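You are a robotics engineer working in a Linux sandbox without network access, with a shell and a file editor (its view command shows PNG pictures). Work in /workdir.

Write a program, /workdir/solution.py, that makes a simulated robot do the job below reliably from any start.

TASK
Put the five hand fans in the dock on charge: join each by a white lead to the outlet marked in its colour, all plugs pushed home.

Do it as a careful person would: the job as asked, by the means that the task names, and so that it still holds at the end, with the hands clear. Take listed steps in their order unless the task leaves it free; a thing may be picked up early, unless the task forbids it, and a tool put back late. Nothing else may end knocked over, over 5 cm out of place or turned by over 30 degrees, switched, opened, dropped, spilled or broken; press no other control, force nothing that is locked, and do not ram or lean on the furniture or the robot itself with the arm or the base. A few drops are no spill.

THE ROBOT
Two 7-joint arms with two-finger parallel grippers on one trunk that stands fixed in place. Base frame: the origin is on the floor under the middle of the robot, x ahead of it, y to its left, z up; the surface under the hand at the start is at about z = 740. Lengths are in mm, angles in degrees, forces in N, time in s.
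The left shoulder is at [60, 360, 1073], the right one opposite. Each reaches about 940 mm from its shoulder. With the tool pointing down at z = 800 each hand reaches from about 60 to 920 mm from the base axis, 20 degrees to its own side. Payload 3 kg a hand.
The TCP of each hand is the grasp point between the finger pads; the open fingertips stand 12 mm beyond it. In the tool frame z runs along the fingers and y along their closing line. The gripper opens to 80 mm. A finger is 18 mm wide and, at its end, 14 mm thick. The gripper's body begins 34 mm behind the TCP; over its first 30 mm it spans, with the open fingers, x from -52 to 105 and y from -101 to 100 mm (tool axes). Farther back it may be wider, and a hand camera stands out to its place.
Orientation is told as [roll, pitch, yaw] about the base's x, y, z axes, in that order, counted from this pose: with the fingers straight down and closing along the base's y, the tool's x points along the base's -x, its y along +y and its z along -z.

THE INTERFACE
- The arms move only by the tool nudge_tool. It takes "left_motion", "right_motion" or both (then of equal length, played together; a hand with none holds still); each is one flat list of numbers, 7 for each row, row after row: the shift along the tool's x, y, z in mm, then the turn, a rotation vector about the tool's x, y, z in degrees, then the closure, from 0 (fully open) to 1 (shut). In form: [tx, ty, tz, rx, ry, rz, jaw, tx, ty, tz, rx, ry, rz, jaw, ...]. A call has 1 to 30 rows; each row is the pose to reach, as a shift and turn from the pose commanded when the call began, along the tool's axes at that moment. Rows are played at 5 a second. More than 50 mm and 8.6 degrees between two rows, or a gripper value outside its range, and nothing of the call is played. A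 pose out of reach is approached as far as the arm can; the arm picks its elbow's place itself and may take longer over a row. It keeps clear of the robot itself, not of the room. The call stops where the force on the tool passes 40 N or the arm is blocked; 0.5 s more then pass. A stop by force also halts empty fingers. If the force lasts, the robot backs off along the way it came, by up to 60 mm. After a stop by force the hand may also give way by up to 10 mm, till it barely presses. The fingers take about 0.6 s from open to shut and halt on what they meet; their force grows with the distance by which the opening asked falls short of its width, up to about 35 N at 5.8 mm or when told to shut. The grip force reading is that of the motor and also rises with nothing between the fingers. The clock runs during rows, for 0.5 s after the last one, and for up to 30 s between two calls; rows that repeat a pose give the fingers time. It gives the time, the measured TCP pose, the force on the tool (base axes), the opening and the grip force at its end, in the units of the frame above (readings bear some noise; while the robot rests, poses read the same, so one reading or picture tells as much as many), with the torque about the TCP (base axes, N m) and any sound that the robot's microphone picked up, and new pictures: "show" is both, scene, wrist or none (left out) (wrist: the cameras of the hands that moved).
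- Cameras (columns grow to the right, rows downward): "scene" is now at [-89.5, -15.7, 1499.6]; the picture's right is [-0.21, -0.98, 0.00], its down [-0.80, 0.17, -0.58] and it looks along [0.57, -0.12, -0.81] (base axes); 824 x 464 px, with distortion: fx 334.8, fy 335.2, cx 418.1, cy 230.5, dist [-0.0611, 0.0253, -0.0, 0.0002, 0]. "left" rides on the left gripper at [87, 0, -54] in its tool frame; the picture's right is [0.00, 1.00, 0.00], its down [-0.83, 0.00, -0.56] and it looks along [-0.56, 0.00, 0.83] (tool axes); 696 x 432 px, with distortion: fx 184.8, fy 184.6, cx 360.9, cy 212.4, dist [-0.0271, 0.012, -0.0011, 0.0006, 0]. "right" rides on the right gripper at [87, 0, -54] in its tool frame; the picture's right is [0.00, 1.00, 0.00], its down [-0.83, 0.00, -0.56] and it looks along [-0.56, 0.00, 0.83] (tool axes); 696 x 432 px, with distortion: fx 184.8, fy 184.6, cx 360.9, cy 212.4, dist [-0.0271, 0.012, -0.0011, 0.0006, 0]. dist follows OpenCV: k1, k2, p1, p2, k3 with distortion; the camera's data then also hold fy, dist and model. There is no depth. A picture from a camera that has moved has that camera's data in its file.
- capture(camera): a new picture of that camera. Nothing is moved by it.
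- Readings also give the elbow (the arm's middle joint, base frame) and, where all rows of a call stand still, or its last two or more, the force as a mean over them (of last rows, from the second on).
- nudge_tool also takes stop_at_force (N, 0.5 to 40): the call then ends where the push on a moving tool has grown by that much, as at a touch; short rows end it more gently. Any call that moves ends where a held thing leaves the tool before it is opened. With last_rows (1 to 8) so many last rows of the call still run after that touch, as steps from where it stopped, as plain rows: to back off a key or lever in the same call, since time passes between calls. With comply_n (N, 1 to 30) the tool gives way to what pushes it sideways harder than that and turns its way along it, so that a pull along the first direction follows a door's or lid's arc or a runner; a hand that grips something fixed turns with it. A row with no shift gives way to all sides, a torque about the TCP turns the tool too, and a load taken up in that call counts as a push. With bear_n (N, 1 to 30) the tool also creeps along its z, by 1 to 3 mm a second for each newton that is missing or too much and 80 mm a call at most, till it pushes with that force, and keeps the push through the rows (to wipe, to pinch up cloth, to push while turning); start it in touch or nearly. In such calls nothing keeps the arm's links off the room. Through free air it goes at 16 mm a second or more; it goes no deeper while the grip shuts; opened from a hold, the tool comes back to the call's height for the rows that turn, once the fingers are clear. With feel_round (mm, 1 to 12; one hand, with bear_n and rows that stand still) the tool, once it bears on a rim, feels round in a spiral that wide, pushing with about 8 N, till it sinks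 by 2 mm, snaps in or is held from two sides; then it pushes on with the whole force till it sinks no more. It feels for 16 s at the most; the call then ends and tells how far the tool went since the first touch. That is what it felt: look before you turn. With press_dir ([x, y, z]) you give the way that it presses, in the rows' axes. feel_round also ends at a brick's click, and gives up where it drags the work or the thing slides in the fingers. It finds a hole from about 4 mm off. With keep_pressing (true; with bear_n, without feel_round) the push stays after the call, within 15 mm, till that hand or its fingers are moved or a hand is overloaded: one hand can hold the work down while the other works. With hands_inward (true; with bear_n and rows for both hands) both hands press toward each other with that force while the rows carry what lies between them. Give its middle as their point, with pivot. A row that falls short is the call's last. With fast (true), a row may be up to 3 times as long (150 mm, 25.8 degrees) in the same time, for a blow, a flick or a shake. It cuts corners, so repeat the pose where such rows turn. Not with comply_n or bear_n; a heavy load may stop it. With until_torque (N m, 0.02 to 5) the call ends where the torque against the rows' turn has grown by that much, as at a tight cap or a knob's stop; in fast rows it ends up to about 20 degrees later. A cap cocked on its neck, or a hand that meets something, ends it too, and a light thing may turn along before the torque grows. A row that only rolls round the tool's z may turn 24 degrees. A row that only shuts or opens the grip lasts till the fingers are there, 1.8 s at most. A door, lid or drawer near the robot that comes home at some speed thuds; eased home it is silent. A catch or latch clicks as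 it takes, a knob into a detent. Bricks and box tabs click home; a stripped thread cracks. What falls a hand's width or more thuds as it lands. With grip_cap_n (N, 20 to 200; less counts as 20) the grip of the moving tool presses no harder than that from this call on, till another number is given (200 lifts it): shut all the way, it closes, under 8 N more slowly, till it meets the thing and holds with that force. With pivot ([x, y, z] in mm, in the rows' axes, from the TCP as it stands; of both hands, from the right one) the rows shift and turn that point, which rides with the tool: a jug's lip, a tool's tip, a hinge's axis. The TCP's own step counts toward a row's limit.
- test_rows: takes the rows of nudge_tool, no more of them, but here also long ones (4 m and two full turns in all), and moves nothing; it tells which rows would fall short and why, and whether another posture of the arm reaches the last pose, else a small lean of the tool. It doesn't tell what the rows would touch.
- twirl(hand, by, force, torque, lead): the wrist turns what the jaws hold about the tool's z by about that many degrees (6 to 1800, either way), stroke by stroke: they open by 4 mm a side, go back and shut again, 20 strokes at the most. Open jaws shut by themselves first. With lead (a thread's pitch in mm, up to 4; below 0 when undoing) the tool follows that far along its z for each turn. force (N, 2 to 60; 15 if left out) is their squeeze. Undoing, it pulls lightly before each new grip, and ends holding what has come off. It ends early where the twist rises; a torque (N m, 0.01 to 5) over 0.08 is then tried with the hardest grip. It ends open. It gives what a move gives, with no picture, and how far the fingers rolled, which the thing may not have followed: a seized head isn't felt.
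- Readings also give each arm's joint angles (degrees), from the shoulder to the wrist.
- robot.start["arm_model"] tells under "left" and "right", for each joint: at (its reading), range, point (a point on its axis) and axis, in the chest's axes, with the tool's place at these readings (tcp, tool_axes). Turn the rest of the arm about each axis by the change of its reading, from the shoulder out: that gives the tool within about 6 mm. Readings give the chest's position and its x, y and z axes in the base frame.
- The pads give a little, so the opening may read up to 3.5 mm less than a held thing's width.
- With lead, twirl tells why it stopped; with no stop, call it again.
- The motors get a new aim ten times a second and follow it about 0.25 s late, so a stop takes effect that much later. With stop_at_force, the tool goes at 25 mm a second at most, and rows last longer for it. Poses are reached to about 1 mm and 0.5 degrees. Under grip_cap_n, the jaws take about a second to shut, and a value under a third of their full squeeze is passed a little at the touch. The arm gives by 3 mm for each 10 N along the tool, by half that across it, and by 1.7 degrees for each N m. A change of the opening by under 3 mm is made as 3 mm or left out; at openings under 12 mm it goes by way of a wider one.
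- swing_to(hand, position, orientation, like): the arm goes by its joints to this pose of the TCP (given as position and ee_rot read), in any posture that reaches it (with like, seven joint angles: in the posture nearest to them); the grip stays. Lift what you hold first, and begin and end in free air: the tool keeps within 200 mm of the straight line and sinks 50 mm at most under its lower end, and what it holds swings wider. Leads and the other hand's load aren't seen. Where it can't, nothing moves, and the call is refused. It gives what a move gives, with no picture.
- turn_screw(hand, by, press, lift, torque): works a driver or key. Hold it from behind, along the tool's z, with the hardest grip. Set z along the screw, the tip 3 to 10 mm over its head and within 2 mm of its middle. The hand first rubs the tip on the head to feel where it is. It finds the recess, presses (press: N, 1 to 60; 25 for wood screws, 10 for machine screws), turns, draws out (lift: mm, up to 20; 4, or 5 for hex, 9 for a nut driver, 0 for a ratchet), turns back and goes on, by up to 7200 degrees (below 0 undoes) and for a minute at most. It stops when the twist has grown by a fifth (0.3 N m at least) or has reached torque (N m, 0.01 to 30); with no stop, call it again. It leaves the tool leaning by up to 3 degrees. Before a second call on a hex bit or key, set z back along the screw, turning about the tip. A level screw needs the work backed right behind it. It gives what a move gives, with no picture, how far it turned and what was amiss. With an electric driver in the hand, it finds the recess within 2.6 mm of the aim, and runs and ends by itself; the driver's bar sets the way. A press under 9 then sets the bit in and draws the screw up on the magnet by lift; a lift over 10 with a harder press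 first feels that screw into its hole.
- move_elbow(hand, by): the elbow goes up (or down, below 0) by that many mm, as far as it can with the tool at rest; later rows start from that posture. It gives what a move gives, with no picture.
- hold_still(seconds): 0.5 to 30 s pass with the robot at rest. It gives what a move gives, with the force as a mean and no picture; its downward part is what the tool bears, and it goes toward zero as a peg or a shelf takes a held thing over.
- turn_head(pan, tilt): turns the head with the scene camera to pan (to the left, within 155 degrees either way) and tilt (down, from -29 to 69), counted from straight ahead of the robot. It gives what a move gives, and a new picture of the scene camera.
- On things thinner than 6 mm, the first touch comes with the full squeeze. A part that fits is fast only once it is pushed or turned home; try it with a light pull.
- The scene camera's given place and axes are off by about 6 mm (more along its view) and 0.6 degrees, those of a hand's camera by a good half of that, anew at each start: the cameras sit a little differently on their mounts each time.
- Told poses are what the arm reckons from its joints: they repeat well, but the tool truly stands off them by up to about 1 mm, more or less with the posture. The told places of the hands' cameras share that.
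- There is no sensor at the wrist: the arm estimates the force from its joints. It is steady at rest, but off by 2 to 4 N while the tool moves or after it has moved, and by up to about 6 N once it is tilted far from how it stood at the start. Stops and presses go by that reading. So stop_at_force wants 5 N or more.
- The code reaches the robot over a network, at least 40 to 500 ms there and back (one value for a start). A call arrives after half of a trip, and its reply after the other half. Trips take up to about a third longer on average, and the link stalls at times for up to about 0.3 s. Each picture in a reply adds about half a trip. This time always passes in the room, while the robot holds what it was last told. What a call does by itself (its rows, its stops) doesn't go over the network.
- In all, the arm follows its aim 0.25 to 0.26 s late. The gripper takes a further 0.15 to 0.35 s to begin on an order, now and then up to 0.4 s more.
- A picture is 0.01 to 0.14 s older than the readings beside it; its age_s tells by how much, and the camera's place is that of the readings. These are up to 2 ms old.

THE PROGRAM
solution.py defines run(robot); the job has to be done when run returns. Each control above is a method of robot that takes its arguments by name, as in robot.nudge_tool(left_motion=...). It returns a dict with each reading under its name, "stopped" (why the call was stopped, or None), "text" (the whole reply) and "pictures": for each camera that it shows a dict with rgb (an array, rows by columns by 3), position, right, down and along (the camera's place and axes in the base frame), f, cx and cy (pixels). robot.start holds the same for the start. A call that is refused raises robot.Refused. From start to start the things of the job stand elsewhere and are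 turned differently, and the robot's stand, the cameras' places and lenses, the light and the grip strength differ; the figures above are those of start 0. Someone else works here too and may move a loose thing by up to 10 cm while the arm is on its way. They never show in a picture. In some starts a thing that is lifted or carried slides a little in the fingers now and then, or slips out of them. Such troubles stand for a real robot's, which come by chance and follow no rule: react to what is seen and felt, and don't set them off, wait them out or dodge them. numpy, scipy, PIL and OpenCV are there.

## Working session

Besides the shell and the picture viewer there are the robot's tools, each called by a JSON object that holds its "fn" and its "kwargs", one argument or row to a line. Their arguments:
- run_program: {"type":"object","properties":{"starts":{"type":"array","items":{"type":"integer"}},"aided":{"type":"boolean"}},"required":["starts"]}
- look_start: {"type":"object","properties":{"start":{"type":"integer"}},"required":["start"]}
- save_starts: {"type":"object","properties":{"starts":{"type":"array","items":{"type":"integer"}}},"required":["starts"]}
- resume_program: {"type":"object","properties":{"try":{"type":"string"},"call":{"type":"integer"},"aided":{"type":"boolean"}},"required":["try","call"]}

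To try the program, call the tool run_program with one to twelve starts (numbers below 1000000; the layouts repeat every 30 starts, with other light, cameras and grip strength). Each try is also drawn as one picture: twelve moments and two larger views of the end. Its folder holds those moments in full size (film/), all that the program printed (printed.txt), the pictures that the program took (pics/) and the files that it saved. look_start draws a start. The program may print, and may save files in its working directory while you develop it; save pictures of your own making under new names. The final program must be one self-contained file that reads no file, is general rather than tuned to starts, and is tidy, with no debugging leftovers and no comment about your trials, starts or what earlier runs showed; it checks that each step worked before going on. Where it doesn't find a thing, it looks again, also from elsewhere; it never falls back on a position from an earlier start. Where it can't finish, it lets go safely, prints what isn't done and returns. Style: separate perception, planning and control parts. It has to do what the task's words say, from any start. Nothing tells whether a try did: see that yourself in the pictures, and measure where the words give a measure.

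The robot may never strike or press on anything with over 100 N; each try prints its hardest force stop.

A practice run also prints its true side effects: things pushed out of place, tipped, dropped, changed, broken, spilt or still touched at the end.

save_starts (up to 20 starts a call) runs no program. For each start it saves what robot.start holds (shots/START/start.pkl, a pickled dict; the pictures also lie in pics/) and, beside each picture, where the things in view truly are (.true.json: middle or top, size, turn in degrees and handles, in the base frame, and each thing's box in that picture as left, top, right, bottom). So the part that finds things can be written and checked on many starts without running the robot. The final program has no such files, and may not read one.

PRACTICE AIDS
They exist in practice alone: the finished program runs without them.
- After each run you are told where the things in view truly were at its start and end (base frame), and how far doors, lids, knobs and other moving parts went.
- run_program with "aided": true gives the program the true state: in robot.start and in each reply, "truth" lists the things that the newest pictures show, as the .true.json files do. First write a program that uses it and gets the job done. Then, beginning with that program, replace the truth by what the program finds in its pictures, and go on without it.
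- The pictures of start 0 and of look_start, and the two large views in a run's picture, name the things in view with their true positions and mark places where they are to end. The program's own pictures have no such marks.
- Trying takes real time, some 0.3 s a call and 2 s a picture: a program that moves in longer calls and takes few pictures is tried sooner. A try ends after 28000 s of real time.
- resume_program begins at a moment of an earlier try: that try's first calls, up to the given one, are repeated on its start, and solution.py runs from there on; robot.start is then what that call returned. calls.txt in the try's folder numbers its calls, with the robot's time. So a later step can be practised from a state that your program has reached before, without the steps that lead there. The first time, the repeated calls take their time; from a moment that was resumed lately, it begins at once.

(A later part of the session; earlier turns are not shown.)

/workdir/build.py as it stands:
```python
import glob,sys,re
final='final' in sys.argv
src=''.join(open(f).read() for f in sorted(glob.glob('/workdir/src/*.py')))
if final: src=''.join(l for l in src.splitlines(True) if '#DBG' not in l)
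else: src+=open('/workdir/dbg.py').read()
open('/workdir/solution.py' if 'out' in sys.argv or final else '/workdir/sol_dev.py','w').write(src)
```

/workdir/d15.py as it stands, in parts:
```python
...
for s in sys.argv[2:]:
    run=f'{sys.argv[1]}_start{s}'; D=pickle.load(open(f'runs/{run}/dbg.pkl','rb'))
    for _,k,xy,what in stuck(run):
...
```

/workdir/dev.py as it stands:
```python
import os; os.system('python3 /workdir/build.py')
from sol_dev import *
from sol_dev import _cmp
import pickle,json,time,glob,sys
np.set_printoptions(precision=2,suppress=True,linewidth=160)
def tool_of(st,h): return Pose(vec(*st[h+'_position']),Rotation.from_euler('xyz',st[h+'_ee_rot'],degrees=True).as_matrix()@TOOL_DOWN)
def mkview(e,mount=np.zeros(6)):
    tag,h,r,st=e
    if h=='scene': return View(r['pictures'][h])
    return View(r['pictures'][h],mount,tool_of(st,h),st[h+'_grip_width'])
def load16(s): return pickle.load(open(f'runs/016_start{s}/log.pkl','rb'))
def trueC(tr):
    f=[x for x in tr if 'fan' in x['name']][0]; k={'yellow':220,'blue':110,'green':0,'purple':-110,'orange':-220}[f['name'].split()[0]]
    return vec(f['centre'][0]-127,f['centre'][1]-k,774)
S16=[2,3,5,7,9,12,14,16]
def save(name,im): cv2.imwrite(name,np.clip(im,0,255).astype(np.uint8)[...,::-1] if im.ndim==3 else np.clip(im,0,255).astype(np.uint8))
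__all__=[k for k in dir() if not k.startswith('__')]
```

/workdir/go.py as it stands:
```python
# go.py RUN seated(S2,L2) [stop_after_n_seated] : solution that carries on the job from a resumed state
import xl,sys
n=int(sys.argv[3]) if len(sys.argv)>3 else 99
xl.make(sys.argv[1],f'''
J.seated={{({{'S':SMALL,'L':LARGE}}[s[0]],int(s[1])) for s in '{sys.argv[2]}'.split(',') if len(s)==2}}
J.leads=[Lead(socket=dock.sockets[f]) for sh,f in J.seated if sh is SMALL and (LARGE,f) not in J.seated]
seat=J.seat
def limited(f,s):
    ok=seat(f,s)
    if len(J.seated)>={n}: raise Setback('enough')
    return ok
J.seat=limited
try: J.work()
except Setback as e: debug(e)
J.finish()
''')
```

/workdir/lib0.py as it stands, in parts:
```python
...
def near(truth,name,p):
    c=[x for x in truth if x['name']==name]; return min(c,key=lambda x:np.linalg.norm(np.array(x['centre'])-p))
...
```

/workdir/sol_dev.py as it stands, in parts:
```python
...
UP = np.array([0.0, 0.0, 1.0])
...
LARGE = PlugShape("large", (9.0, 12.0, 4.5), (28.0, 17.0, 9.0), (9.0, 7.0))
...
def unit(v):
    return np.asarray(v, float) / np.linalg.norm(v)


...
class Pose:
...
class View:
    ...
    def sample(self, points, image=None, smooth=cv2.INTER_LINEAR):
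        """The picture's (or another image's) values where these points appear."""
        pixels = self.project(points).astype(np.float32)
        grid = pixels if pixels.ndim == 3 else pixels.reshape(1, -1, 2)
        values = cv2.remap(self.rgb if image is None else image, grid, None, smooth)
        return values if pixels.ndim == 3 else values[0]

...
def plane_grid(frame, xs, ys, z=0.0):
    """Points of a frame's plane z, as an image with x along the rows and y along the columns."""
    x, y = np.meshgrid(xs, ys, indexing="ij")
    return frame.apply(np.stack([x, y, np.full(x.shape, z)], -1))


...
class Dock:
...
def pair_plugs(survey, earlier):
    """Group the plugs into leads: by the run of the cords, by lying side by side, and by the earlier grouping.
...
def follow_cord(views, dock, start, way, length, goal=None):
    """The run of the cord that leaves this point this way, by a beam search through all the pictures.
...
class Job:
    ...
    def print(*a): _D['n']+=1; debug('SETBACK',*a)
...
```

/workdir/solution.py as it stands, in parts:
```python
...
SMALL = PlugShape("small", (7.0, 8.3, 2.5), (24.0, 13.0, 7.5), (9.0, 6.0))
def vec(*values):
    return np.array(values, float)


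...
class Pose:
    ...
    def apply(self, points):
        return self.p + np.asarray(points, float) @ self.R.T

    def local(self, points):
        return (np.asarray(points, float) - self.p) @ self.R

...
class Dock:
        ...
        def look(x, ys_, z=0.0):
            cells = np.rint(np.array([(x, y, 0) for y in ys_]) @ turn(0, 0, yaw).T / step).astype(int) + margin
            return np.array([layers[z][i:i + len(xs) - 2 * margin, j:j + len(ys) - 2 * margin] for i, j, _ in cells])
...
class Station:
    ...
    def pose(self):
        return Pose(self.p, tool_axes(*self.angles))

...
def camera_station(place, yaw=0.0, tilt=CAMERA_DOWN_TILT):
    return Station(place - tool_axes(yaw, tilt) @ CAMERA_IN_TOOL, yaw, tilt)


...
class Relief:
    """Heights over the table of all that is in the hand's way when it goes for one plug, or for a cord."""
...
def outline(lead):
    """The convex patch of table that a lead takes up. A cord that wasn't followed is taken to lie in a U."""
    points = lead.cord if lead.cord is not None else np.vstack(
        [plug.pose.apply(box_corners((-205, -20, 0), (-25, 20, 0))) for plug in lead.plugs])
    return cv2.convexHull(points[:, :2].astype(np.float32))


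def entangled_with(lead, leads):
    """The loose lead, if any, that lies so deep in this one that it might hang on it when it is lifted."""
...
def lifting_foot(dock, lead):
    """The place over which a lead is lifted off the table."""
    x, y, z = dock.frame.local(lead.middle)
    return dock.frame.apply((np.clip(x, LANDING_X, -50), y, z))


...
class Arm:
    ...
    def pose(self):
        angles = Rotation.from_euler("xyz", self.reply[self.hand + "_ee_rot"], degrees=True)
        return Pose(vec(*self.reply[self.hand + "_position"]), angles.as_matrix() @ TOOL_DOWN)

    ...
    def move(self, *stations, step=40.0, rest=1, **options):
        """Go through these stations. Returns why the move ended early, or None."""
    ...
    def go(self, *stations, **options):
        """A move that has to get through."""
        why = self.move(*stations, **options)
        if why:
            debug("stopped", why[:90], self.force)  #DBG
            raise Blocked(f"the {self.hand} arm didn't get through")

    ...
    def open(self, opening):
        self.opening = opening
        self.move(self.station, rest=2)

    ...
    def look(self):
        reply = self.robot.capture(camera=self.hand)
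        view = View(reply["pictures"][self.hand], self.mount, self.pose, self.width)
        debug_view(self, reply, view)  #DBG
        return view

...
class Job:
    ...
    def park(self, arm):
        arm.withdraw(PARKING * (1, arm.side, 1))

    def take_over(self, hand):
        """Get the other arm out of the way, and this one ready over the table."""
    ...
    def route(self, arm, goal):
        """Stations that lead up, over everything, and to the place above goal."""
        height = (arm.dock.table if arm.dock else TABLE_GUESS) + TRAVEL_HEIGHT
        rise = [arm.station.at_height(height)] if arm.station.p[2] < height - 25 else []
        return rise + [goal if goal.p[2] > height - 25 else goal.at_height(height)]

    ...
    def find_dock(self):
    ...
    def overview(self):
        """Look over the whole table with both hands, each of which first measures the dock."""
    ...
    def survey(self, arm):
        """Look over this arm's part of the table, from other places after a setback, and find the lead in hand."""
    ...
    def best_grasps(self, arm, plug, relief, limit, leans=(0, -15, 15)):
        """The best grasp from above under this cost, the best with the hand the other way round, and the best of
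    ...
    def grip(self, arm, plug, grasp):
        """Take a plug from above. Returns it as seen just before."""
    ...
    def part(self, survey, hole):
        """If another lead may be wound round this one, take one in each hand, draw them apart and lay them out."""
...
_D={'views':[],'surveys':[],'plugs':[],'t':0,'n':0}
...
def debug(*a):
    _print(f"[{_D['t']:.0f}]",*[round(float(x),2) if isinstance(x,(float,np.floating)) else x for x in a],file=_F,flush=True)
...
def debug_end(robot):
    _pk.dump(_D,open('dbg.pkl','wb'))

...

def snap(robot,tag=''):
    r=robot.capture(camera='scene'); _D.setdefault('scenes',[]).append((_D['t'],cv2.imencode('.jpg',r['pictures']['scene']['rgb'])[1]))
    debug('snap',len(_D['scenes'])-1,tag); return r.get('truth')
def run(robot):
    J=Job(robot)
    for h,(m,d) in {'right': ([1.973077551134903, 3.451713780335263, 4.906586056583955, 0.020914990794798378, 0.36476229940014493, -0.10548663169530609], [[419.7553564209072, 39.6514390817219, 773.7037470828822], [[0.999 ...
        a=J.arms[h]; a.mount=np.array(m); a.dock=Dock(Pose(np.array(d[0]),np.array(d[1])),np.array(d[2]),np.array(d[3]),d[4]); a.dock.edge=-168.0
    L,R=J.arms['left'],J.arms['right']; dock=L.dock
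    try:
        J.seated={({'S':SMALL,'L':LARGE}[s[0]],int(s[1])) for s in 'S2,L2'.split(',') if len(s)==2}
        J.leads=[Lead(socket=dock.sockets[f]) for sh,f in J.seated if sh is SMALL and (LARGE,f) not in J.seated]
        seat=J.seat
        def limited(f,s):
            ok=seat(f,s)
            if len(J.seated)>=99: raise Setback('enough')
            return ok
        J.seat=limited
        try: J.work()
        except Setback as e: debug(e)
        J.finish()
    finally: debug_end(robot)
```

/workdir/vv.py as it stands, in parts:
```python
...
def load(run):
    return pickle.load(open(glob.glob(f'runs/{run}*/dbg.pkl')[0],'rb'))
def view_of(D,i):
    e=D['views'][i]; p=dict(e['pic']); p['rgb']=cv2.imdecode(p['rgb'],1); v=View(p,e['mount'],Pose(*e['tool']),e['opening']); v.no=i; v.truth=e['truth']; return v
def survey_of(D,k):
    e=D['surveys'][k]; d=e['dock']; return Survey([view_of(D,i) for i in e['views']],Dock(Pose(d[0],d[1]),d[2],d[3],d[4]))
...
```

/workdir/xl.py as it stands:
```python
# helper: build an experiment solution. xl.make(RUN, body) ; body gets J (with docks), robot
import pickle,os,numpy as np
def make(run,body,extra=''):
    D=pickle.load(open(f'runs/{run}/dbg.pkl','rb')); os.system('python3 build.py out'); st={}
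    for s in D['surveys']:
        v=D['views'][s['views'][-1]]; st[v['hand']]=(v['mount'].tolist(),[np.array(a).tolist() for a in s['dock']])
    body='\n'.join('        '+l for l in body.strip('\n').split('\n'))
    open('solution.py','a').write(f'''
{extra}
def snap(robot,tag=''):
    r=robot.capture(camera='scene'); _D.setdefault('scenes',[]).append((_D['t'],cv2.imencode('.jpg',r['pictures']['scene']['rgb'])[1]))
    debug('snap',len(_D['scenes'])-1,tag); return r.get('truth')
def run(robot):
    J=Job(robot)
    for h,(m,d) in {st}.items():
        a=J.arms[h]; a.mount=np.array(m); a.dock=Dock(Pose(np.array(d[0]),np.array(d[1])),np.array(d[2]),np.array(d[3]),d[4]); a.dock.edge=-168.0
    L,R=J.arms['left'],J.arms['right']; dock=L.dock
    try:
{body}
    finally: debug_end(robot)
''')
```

View /workdir/v/m.png

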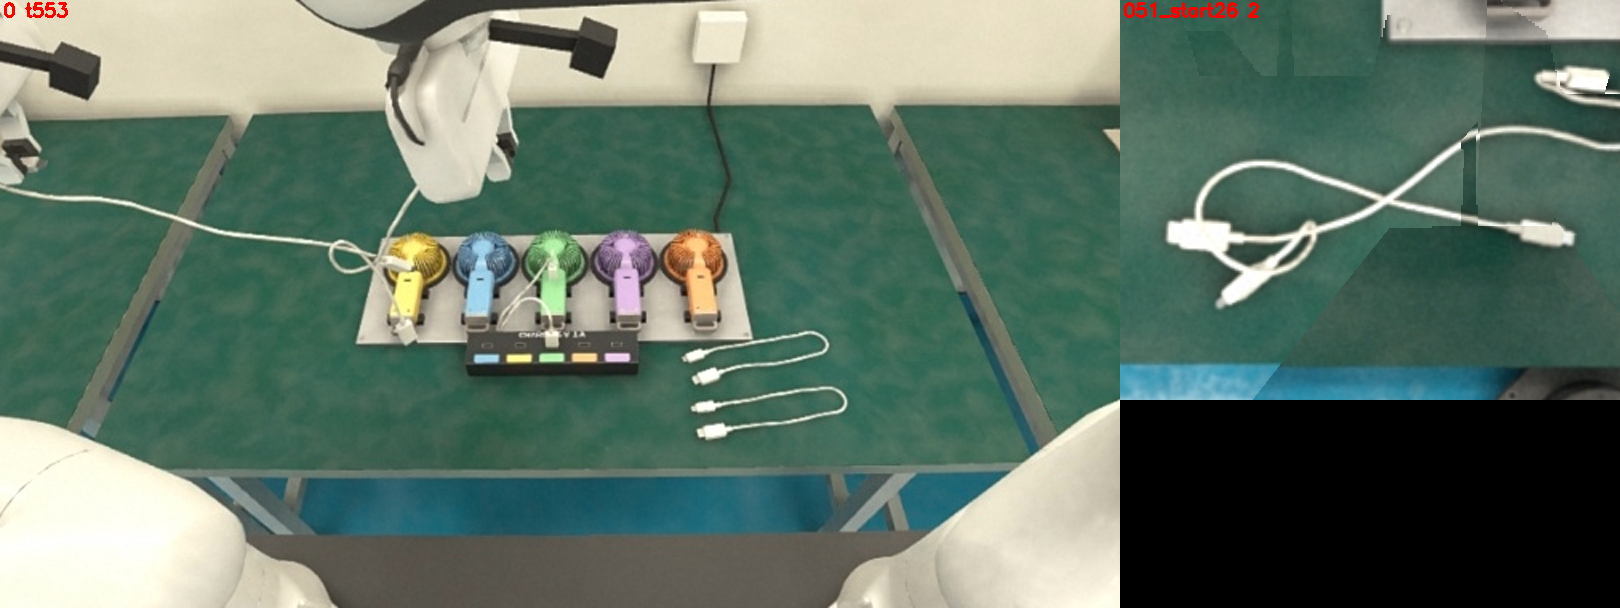

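```bash
cd /workdir
cat > x5.py <<'EOF'
import os
os.system('python3 build.py out')
open('solution.py','a').write('''
def snap(robot,tag=''):
    r=robot.capture(camera='scene'); _D.setdefault('scenes',[]).append((_D['t'],cv2.imencode('.jpg',r['pictures']['scene']['rgb'])[1]))
    debug('snap',len(_D['scenes'])-1,tag); return r.get('truth')
def run(robot):
    J=Job(robot)
    try:
        for a in J.arms.values(): J.park(a)
        J.rough_dock=J.find_dock(); J.overview()
        l,o=[(l,o) for l in J.leads for o in [entangled_with(l,J.leads)] if o][0]
        front,rear=sorted((l,o),key=lambda l:np.mean([p.pose.p[0] for p in l.plugs]))
        dock=J.working.dock; arm=J.take_over('left' if dock.frame.local(l.middle)[1]>0 else 'right'); dock=arm.dock
        J.lead=rear; S=J.survey(arm); rear=J.lead
        c=cv2.intersectConvexConvex(outline(l),outline(o))[1].reshape(-1,2).mean(0); c=vec(*c,dock.table)
        debug('centre',dock.frame.local(c))
        for d in ((0,0),(0,-45),(0,45),(-55,0),(45,0)):
            st=camera_station(c+vec(*d,135),dock.yaw); arm.move(*(J.route(arm,st) if d==(0,0) else []),st); debug('near',arm.look().no)
        plug=rear.large; g=J.best_grasps(arm,plug,Relief(S,J.leads,plug),99)[0]; J.grip(arm,plug,g); s=arm.station; foot=lifting_foot(dock,rear)
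        def at(p,h): return replace(s,p=vec(*p[:2],dock.table+h))
        arm.go(at(.65*plug.pose.p+.35*foot,125),at(foot,250),step=16); snap(robot)
        arm.go(at(foot,446),step=16,rest=4); snap(robot)
        arm.go(at(dock.frame.apply((-110,arm.side*100,0)),480),step=16,rest=8); snap(robot)
    except Setback as e: debug(e)
    finally: debug_end(robot)
''')
EOF
python3 x5.py
```

```text
(no output)
```

{"fn": "run_program", "kwargs": {
  "starts": [26,15,0,21,13],
  "aided": true
}}

```text
start 26: the program ran to its end; ended at 159 s after 78 calls; force stops 0; side effects: charging lead1 a is still touched; picture: runs/052_start26/film.png
truly, at the start (base frame, mm): white lead middle [380.0, 321.0, 745.0]; large plug middle [377.0, 209.0, 744.0], turned -178.0 degrees; small plug middle [415.0, 217.0, 744.0], turned -174.0 degrees; white lead middle [351.0, 312.0, 743.0]; large plug middle [290.0, 220.0, 744.0], turned 160.0 degrees; small plug middle [325.0, 203.0, 744.0], turned 157.0 degrees; white lead middle [261.0, -14.0, 742.0]; large plug middle [294.0, 92.0, 744.0], turned -27.0 degrees; small plug middle [328.0, 75.0, 744.0], turned -27.0 degrees; white lead middle [429.0, -277.0, 742.0]; large plug middle [385.0, -178.0, 744.0], turned 20.0 degrees; small plug middle [420.0, -165.0, 744.0], turned 20.0 degrees; white lead middle [336.0, -281.0, 742.0]; large plug middle [299.0, -176.0, 744.0], turned 10.0 degrees; small plug middle [336.0, -169.0, 744.0], turned 10.0 degrees; orange hand fan middle [547.0, -180.0, 769.0], turned -90.0 degrees
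truly, at the end (base frame, mm): white lead middle [306.0, 209.0, 1054.0]; large plug middle [310.0, 140.0, 1211.0], turned -178.0 degrees; small plug middle [320.0, 224.0, 860.0], turned -14.0 degrees; white lead middle [308.0, 232.0, 864.0]; large plug middle [287.0, 210.0, 759.0], turned 160.0 degrees; small plug middle [327.0, 230.0, 760.0], turned 165.0 degrees; white lead middle [261.0, -14.0, 742.0]; large plug middle [294.0, 92.0, 744.0], turned -27.0 degrees; small plug middle [328.0, 75.0, 744.0], turned -27.0 degrees; white lead middle [429.0, -277.0, 742.0]; large plug middle [385.0, -178.0, 744.0], turned 20.0 degrees; small plug middle [420.0, -165.0, 744.0], turned 20.0 degrees; white lead middle [336.0, -281.0, 742.0]; large plug middle [299.0, -176.0, 744.0], turned 10.0 degrees; small plug middle [336.0, -169.0, 744.0], turned 10.0 degrees

start 15: the program ran to its end; ended at 165 s after 80 calls; force stops 0; side effects: charging lead1 a is still touched; picture: runs/052_start15/film.png
truly, at the start (base frame, mm): white lead middle [486.0, 404.0, 744.0]; large plug middle [487.0, 293.0, 745.0], turned -170.0 degrees; small plug middle [524.0, 300.0, 744.0], turned -171.0 degrees; white lead middle [467.0, 347.0, 743.0]; large plug middle [391.0, 266.0, 744.0], turned 149.0 degrees; small plug middle [424.0, 246.0, 744.0], turned 147.0 degrees; white lead middle [458.0, -2.0, 750.0]; large plug middle [414.0, 30.0, 744.0], turned 29.0 degrees; small plug middle [448.0, 48.0, 744.0], turned 28.0 degrees; white lead middle [512.0, -218.0, 742.0]; large plug middle [490.0, -109.0, 744.0], turned 2.0 degrees; small plug middle [528.0, -108.0, 744.0], turned 2.0 degrees; white lead middle [407.0, -182.0, 742.0]; large plug middle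 [411.0, -71.0, 744.0], turned -12.0 degrees; small plug middle [448.0, -78.0, 744.0], turned -12.0 degrees; yellow hand fan middle [647.0, 310.0, 769.0], turned -90.0 degrees
truly, at the end (base frame, mm): white lead middle [400.0, 275.0, 1056.0]; large plug middle [410.0, 196.0, 1212.0], turned -170.0 degrees; small plug middle [413.0, 310.0, 865.0], turned -5.0 degrees; white lead middle [406.0, 313.0, 847.0]; large plug middle [386.0, 264.0, 754.0], turned 164.0 degrees; small plug middle [421.0, 289.0, 756.0], turned 168.0 degrees; white lead middle [458.0, -2.0, 750.0]; large plug middle [414.0, 30.0, 744.0], turned 29.0 degrees; small plug middle [448.0, 48.0, 744.0], turned 28.0 degrees; white lead middle [512.0, -218.0, 742.0]; large plug middle [490.0, -109.0, 744.0], turned 2.0 degrees; small plug middle [528.0, -108.0, 744.0], turned 2.0 degrees; white lead middle [407.0, -182.0, 742.0]; large plug middle [411.0, -71.0, 744.0], turned -12.0 degrees; small plug middle [448.0, -78.0, 744.0], turned -12.0 degrees

start 0: the program ran to its end; ended at 158 s after 79 calls; force stops 0; side effects: charging lead1 a is still touched; picture: runs/052_start0/film.png
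truly, at the start (base frame, mm): white lead middle [469.0, 284.0, 742.0]; large plug middle [478.0, 170.0, 744.0], turned -171.0 degrees; small plug middle [513.0, 188.0, 744.0], turned -169.0 degrees; white lead middle [440.0, 307.0, 743.0]; large plug middle [400.0, 208.0, 744.0], turned 175.0 degrees; small plug middle [424.0, 196.0, 744.0], turned 162.0 degrees; white lead middle [362.0, -39.0, 742.0]; large plug middle [400.0, 65.0, 744.0], turned -30.0 degrees; small plug middle [433.0, 46.0, 744.0], turned -30.0 degrees; white lead middle [491.0, -382.0, 743.0]; large plug middle [516.0, -266.0, 744.0], turned -15.0 degrees; small plug middle [532.0, -293.0, 744.0], turned -8.0 degrees; white lead middle [433.0, -429.0, 745.0]; large plug middle [390.0, -329.0, 744.0], turned 22.0 degrees; small plug middle [328.0, -411.0, 730.0], turned 122.0 degrees; yellow hand fan middle [647.0, 160.0, 769.0], turned -90.0 degrees
truly, at the end (base frame, mm): white lead middle [399.0, 110.0, 1054.0]; large plug middle [412.0, 42.0, 1211.0], turned -170.0 degrees; small plug middle [412.0, 131.0, 861.0], turned 4.0 degrees; white lead middle [414.0, 314.0, 742.0]; large plug middle [400.0, 208.0, 744.0], turned 175.0 degrees; small plug middle [421.0, 203.0, 744.0], turned 179.0 degrees; white lead middle [362.0, -39.0, 742.0]; large plug middle [400.0, 65.0, 744.0], turned -30.0 degrees; small plug middle [433.0, 46.0, 744.0], turned -30.0 degrees; white lead middle [491.0, -382.0, 743.0]; large plug middle [516.0, -266.0, 744.0], turned -15.0 degrees; small plug middle [532.0, -293.0, 744.0], turned -8.0 degrees; white lead middle [433.0, -429.0, 745.0]; large plug middle [390.0, -329.0, 744.0], turned 22.0 degrees; small plug middle [328.0, -411.0, 730.0], turned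 122.0 degrees

start 21: the program ran to its end; ended at 176 s after 78 calls; force stops 0; side effects: charging lead1 a is still touched; picture: runs/052_start21/film.png
truly, at the start (base frame, mm): white lead middle [434.0, 217.0, 742.0]; large plug middle [484.0, 119.0, 744.0], turned -145.0 degrees; small plug middle [515.0, 142.0, 744.0], turned -145.0 degrees; white lead middle [453.0, 228.0, 744.0]; large plug middle [402.0, 129.0, 745.0], turned 164.0 degrees; small plug middle [437.0, 119.0, 744.0], turned 167.0 degrees; white lead middle [406.0, -128.0, 742.0]; large plug middle [420.0, -18.0, 744.0], turned -17.0 degrees; small plug middle [456.0, -29.0, 744.0], turned -17.0 degrees; white lead middle [492.0, -335.0, 742.0]; large plug middle [483.0, -224.0, 744.0], turned -5.0 degrees; small plug middle [521.0, -228.0, 744.0], turned -5.0 degrees; white lead middle [351.0, -364.0, 740.0]; large plug middle [391.0, -260.0, 744.0], turned -31.0 degrees; small plug middle [423.0, -280.0, 744.0], turned -31.0 degrees; yellow hand fan middle [647.0, 160.0, 769.0], turned -90.0 degrees
truly, at the end (base frame, mm): white lead middle [375.0, 100.0, 1056.0]; large plug middle [411.0, 43.0, 1213.0], turned -145.0 degrees; small plug middle [386.0, 127.0, 864.0], turned 27.0 degrees; white lead middle [384.0, 236.0, 742.0]; large plug middle [398.0, 129.0, 744.0], turned -178.0 degrees; small plug middle [426.0, 134.0, 744.0], turned -160.0 degrees; white lead middle [406.0, -128.0, 742.0]; large plug middle [420.0, -18.0, 744.0], turned -17.0 degrees; small plug middle [456.0, -29.0, 744.0], turned -17.0 degrees; white lead middle [492.0, -335.0, 742.0]; large plug middle [483.0, -224.0, 744.0], turned -5.0 degrees; small plug middle [521.0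, -228.0, 744.0], turned -5.0 degrees; white lead middle [351.0, -364.0, 740.0]; large plug middle [391.0, -260.0, 744.0], turned -31.0 degrees; small plug middle [423.0, -280.0, 744.0], turned -31.0 degrees

start 13: the program ran to its end; ended at 185 s after 79 calls; force stops 0; side effects: charging lead4 a is still touched; picture: runs/052_start13/film.png
truly, at the start (base frame, mm): white lead middle [532.0, 232.0, 742.0]; large plug middle [488.0, 133.0, 744.0], turned 160.0 degrees; small plug middle [523.0, 120.0, 744.0], turned 160.0 degrees; white lead middle [435.0, 177.0, 742.0]; large plug middle [390.0, 76.0, 744.0], turned 166.0 degrees; small plug middle [427.0, 67.0, 744.0], turned 166.0 degrees; white lead middle [459.0, -133.0, 742.0]; large plug middle [416.0, -33.0, 744.0], turned 20.0 degrees; small plug middle [452.0, -20.0, 744.0], turned 20.0 degrees; white lead middle [472.0, -380.0, 743.0]; large plug middle [480.0, -267.0, 744.0], turned -14.0 degrees; small plug middle [515.0, -280.0, 744.0], turned -12.0 degrees; white lead middle [454.0, -441.0, 743.0]; large plug middle [393.0, -348.0, 744.0], turned 24.0 degrees; small plug middle [427.0, -333.0, 744.0], turned 23.0 degrees; orange hand fan middle [647.0, -330.0, 769.0], turned -90.0 degrees
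truly, at the end (base frame, mm): white lead middle [532.0, 232.0, 742.0]; large plug middle [488.0, 133.0, 744.0], turned 160.0 degrees; small plug middle [523.0, 120.0, 744.0], turned 160.0 degrees; white lead middle [435.0, 177.0, 742.0]; large plug middle [390.0, 76.0, 744.0], turned 166.0 degrees; small plug middle [427.0, 67.0, 744.0], turned 166.0 degrees; white lead middle [459.0, -133.0, 742.0]; large plug middle [416.0, -33.0, 744.0], turned 20.0 degrees; small plug middle [452.0, -20.0, 744.0], turned 20.0 degrees; white lead middle [393.0, -269.0, 1049.0]; large plug middle [409.0, -213.0, 1212.0], turned -14.0 degrees; small plug middle [406.0, -281.0, 852.0], turned -177.0 degrees; white lead middle [518.0, -384.0, 749.0]; large plug middle [383.0, -361.0, 744.0], turned -95.0 degrees; small plug middle [456.0, -381.0, 744.0], turned -124.0 degrees
```

```bash
cd /workdir && cat > d27.py <<'EOF'
from vv import *
import re
rows=[]
for s in sys.argv[2:]:
    r=f'{sys.argv[1]}_start{s}'; D=load(r); ids=[int(x) for x in re.findall(r'near (\d+)',open(f'runs/{r}/log.txt').read())]
    d=D['surveys'][-1]['dock']; dock=Dock(Pose(d[0],d[1]),d[2],d[3],d[4]); v=view_of(D,ids[0]); c=dock.frame.local(v.camera.p)
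    g=plane_grid(dock.frame,c[0]+np.arange(50,-50,-.33),c[1]+np.arange(100,-100,-.33),-31); im=v.sample(g)
    im=((im/255)**2*255).astype(np.uint8); cv2.putText(im,s,(3,16),0,.6,(255,0,0),2)
    sc=cv2.imdecode(D['scenes'][-1][1],1); x=150 if c[1]>0 else 400; sc=sc[20:20+im.shape[0],x:x+300]
    rows.append(np.hstack([im,sc]))
rows+=[rows[0]*0]*(len(rows)%2); save('v/m.png',np.vstack([np.hstack(rows[i:i+2]) for i in range(0,len(rows),2)]))
EOF
python3 d27.py 052 26 15 0 21 13
```

```text
(no output)
```

View /workdir/v/m.png

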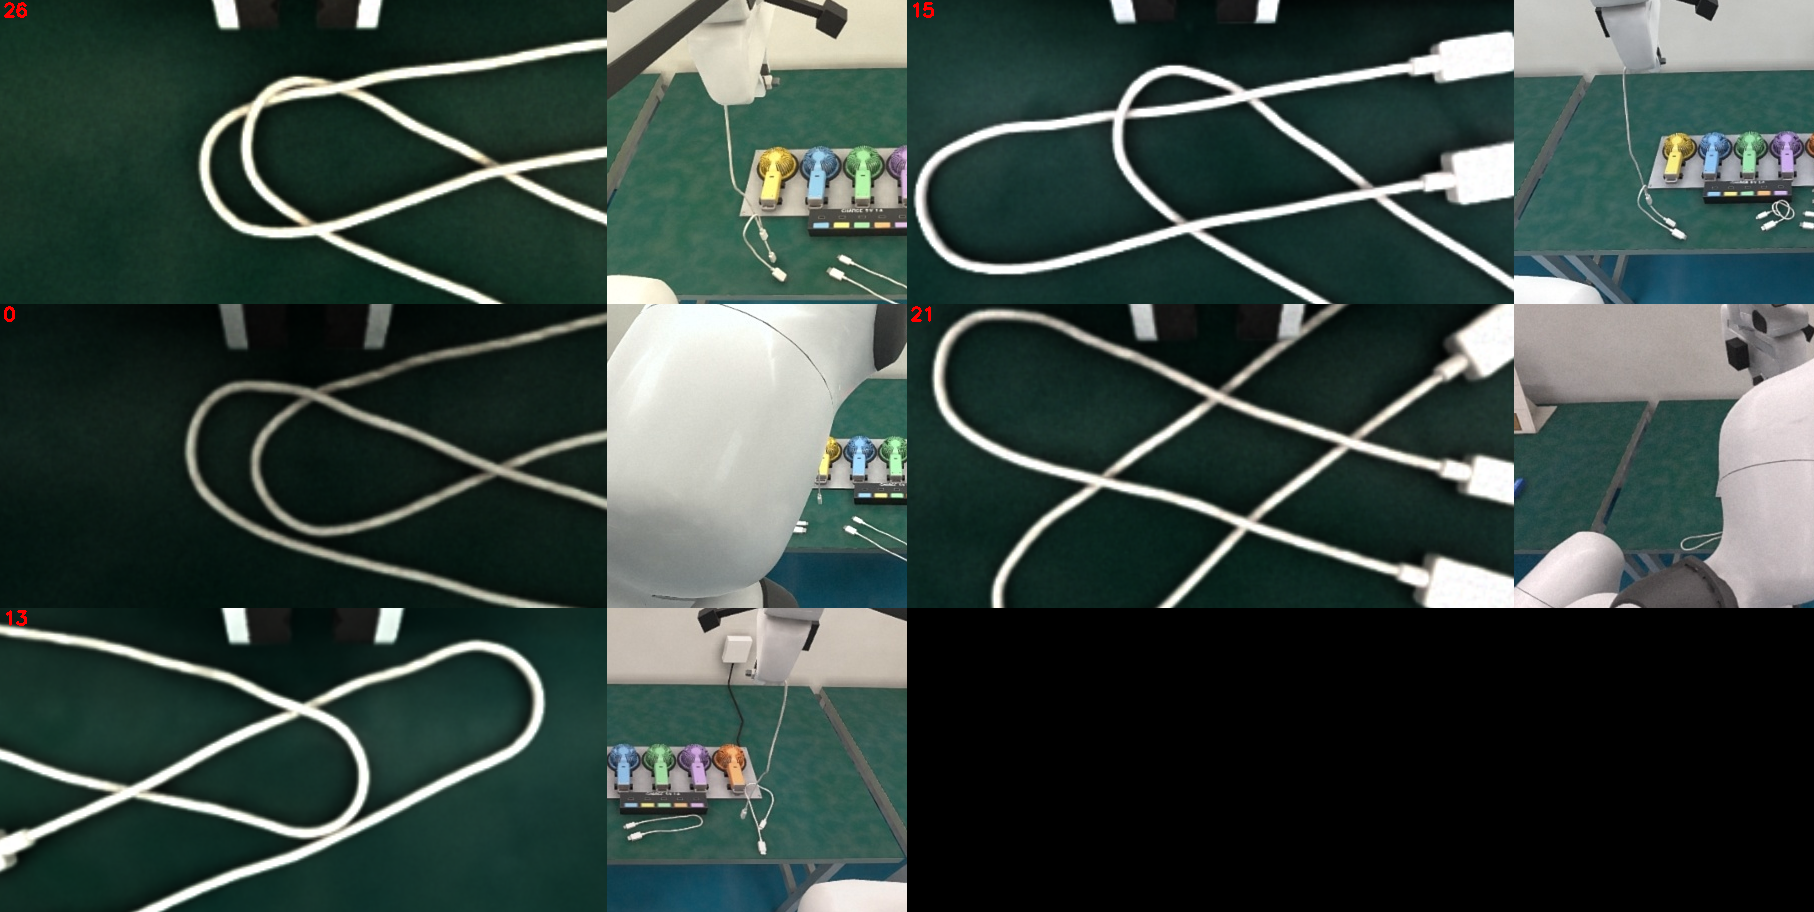

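```bash
cd /workdir
cp -r src src_051; sed -n 1,82p src/b_view.py; cat > d28.py <<'EOF'
from vv import *
import re
def cord_height(views, point, way):
    across, found = np.cross(UP, unit(way * (1, 1, 0))), []
    offsets = np.arange(-9, 9.01, 0.1)
    grid = point + offsets[:, None, None] * across + np.arange(-4, 5)[:, None] * way
    for view in views:
        profile = -ndimage.gaussian_filter1d(view.sample(grid, view.whiteness).mean(1), 16, order=2)
        ray = point - view.camera.p
        found.append((ray @ across / -ray[2], offsets[np.argmax(profile - (abs(offsets) > 4.5))]))
    f=np.array(found); c=np.polyfit(*f.T,1)
    return point[2] + c[0], abs(np.polyval(c,f[:,0])-f[:,1]).max()
for s in (26,15,0,21,13):
    r=f'052_start{s}'; D=load(r); ids=[int(x) for x in re.findall(r'near (\d+)',open(f'runs/{r}/log.txt').read())]
    S=survey_of(D,1); S.dock.edge=-168; dock=S.dock; L=pair_plugs(S,[]); near=[view_of(D,i) for i in ids]
    l,o=[(l,o) for l in L for o in [entangled_with(l,L)] if o][0]
    A,B=sorted((l,o),key=lambda l:np.mean([p.pose.p[0] for p in l.plugs]))
    for views in (S.pictures,):
        t=time.time(); leg=lambda p: follow_cord(views,dock,p.tail,-p.axis,150)[0]
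        a=leg(A.small)
        for p in B.plugs:
            b=leg(p); d=np.linalg.norm((a[:,None]-b)[...,:2],axis=2); i,j=np.unravel_index(d.argmin(),d.shape)
            if d.min()>4: continue
            out=[]
            for c,k in ((a,i),(b,j)):
                out.append([np.round(cord_height(near[1:],c[m],unit(c[min(m+1,len(c)-1)]-c[max(m-1,0)])),1)-(dock.table,0) for m in np.clip((k-3,k+3),0,len(c)-1)])
            print(s,p.shape.name,i,j,'tracker',(a[i,2]-b[j,2]).round(1),np.array(out).round(1).tolist(),round(time.time()-t,1))
EOF
python3 d28.py | grep -v overlaps
```

```text
# ============================================================================
# Perception: pictures
# ============================================================================

class View:
    """A picture with its camera's pose (axes right, down, along) and the state of the hand that took it."""

    def __init__(self, picture, mount=np.zeros(6), tool=None, opening=None):
        self.rgb = picture["rgb"].astype(np.float32)
        self.whiteness = cv2.GaussianBlur(np.log(self.rgb.min(2) + 30), (0, 0), 0.5)
        u, _, vt = np.linalg.svd(np.column_stack([picture["right"], picture["down"], picture["along"]]))
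        self.told = Pose(np.array(picture["position"], float), u @ vt)
        self.camera = self.told.nudged(mount)
        self.focal = vec(picture["f"], picture.get("fy", picture["f"]))
        self.centre = vec(picture["cx"], picture["cy"])
        self.dist = np.array(picture.get("dist", np.zeros(5)), float)
        self.tool, self.opening = tool, opening
        self.clear = np.ones(self.rgb.shape[:2], np.float32)
        self.clear[[0, 1, -2, -1]] = self.clear[:, [0, 1, -2, -1]] = 0
        if tool is not None:
            self._mask_hand()

    @cached_property
    def white_level(self):
        return np.percentile(self.whiteness[self.clear > 0], 99.5)

    def _mask_hand(self):
        hidden = np.zeros(self.clear.shape, np.uint8)
        for hull in finger_hulls(self.opening):
            cv2.fillConvexPoly(hidden, cv2.convexHull(self.project(self.tool.apply(hull)).astype(np.int32)), 1)
        rim = self.project(self.tool.apply([(24, y, -34) for y in np.linspace(-102, 102, 15)]))
        hidden[int(rim[:, 1].min()):] = 1
        self.clear[cv2.dilate(hidden, np.ones((9, 9), np.uint8)) > 0] = 0

    def without(self, boxes):
        """This view with what these boxes (each as its eight corners) cover marked as hidden."""
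        view = copy.copy(self)
        view.clear = self.clear.copy()
        for corners in boxes:
            rim = (corners[:, None, None] + (corners - corners[:, None])[:, :, None]
                   * np.linspace(0, 1, 12)[:, None]).reshape(-1, 3)
            rim = rim[self.camera.local(rim)[:, 2] > 0.25 * np.linalg.norm(rim - self.camera.p, axis=1)]
            if len(rim) > 2:
                cv2.fillConvexPoly(view.clear, cv2.convexHull(self.project(rim).astype(np.int32)), 0)
        return view

    def project(self, points, camera=None):
        local = (camera or self.camera).local(points)
        depth = np.maximum(local[..., 2], 1e-3)
        x, y = np.clip(local[..., 0] / depth, -3, 3), np.clip(local[..., 1] / depth, -3, 3)
        k1, k2, p1, p2, k3 = self.dist
        r2 = x * x + y * y
        k = 1 + r2 * (k1 + r2 * (k2 + r2 * k3))
        return self.centre + self.focal * np.stack([x * k + 2 * p1 * x * y + p2 * (r2 + 2 * x * x),
                                                    y * k + 2 * p2 * x * y + p1 * (r2 + 2 * y * y)], -1)

    def sample(self, points, image=None, smooth=cv2.INTER_LINEAR):
        """The picture's (or another image's) values where these points appear."""
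        pixels = self.project(points).astype(np.float32)
        grid = pixels if pixels.ndim == 3 else pixels.reshape(1, -1, 2)
        values = cv2.remap(self.rgb if image is None else image, grid, None, smooth)
        return values if pixels.ndim == 3 else values[0]

    def sees(self, points):
        return self.sample(points, self.clear) > 0.99


def plane_grid(frame, xs, ys, z=0.0):
    """Points of a frame's plane z, as an image with x along the rows and y along the columns."""
    x, y = np.meshgrid(xs, ys, indexing="ij")
    return frame.apply(np.stack([x, y, np.full(x.shape, z)], -1))


def peak(score):
    """Place of a map's maximum, to a fraction of a cell, or None if it lies on the border."""
    i, j = np.unravel_index(np.argmax(score), score.shape)
    if not (0 < i < score.shape[0] - 1 and 0 < j < score.shape[1] - 1):
        return None
    shift = lambda a, b, c: 0.5 * (a - c) / min(a - 2 * b + c, -1e-9)
    return vec(i + shift(*score[i - 1:i + 2, j]), j + shift(*score[i, j - 1:j + 2]))
26 large 17 14 tracker -1.9 [[[2.3, 0.2], [6.2, 0.2]], [[4.7, 0.2], [6.1, 0.2]]] 0.8
15 large 26 13 tracker -0.9 [[[5.0, 0.1], [6.0, 0.1]], [[5.1, 0.0], [6.0, 0.1]]] 0.8
0 small 27 28 tracker -4.7 [[[5.9, 0.1], [4.9, 0.0]], [[3.0, 0.2], [5.1, 0.1]]] 0.5
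0 large 13 18 tracker -0.7 [[[5.0, 0.1], [6.5, 0.1]], [[2.2, 0.2], [2.2, 0.2]]] 0.8
21 small 14 12 tracker -1.2 [[[7.7, 0.6], [4.9, 0.1]], [[3.3, 0.1], [1.0, 0.9]]] 0.5
21 large 5 6 tracker -0.7 [[[7.0, 0.1], [7.8, 0.5]], [[5.3, 0.1], [2.8, 0.2]]] 0.7
13 small 19 28 tracker 3.0 [[[-1.4, 1.4], [2.3, 0.2]], [[5.5, 0.1], [5.8, 0.4]]] 0.6
13 large 6 19 tracker 5.3 [[[5.9, 0.2], [4.2, 0.1]], [[2.6, 0.1], [2.4, 0.1]]] 1.0
```

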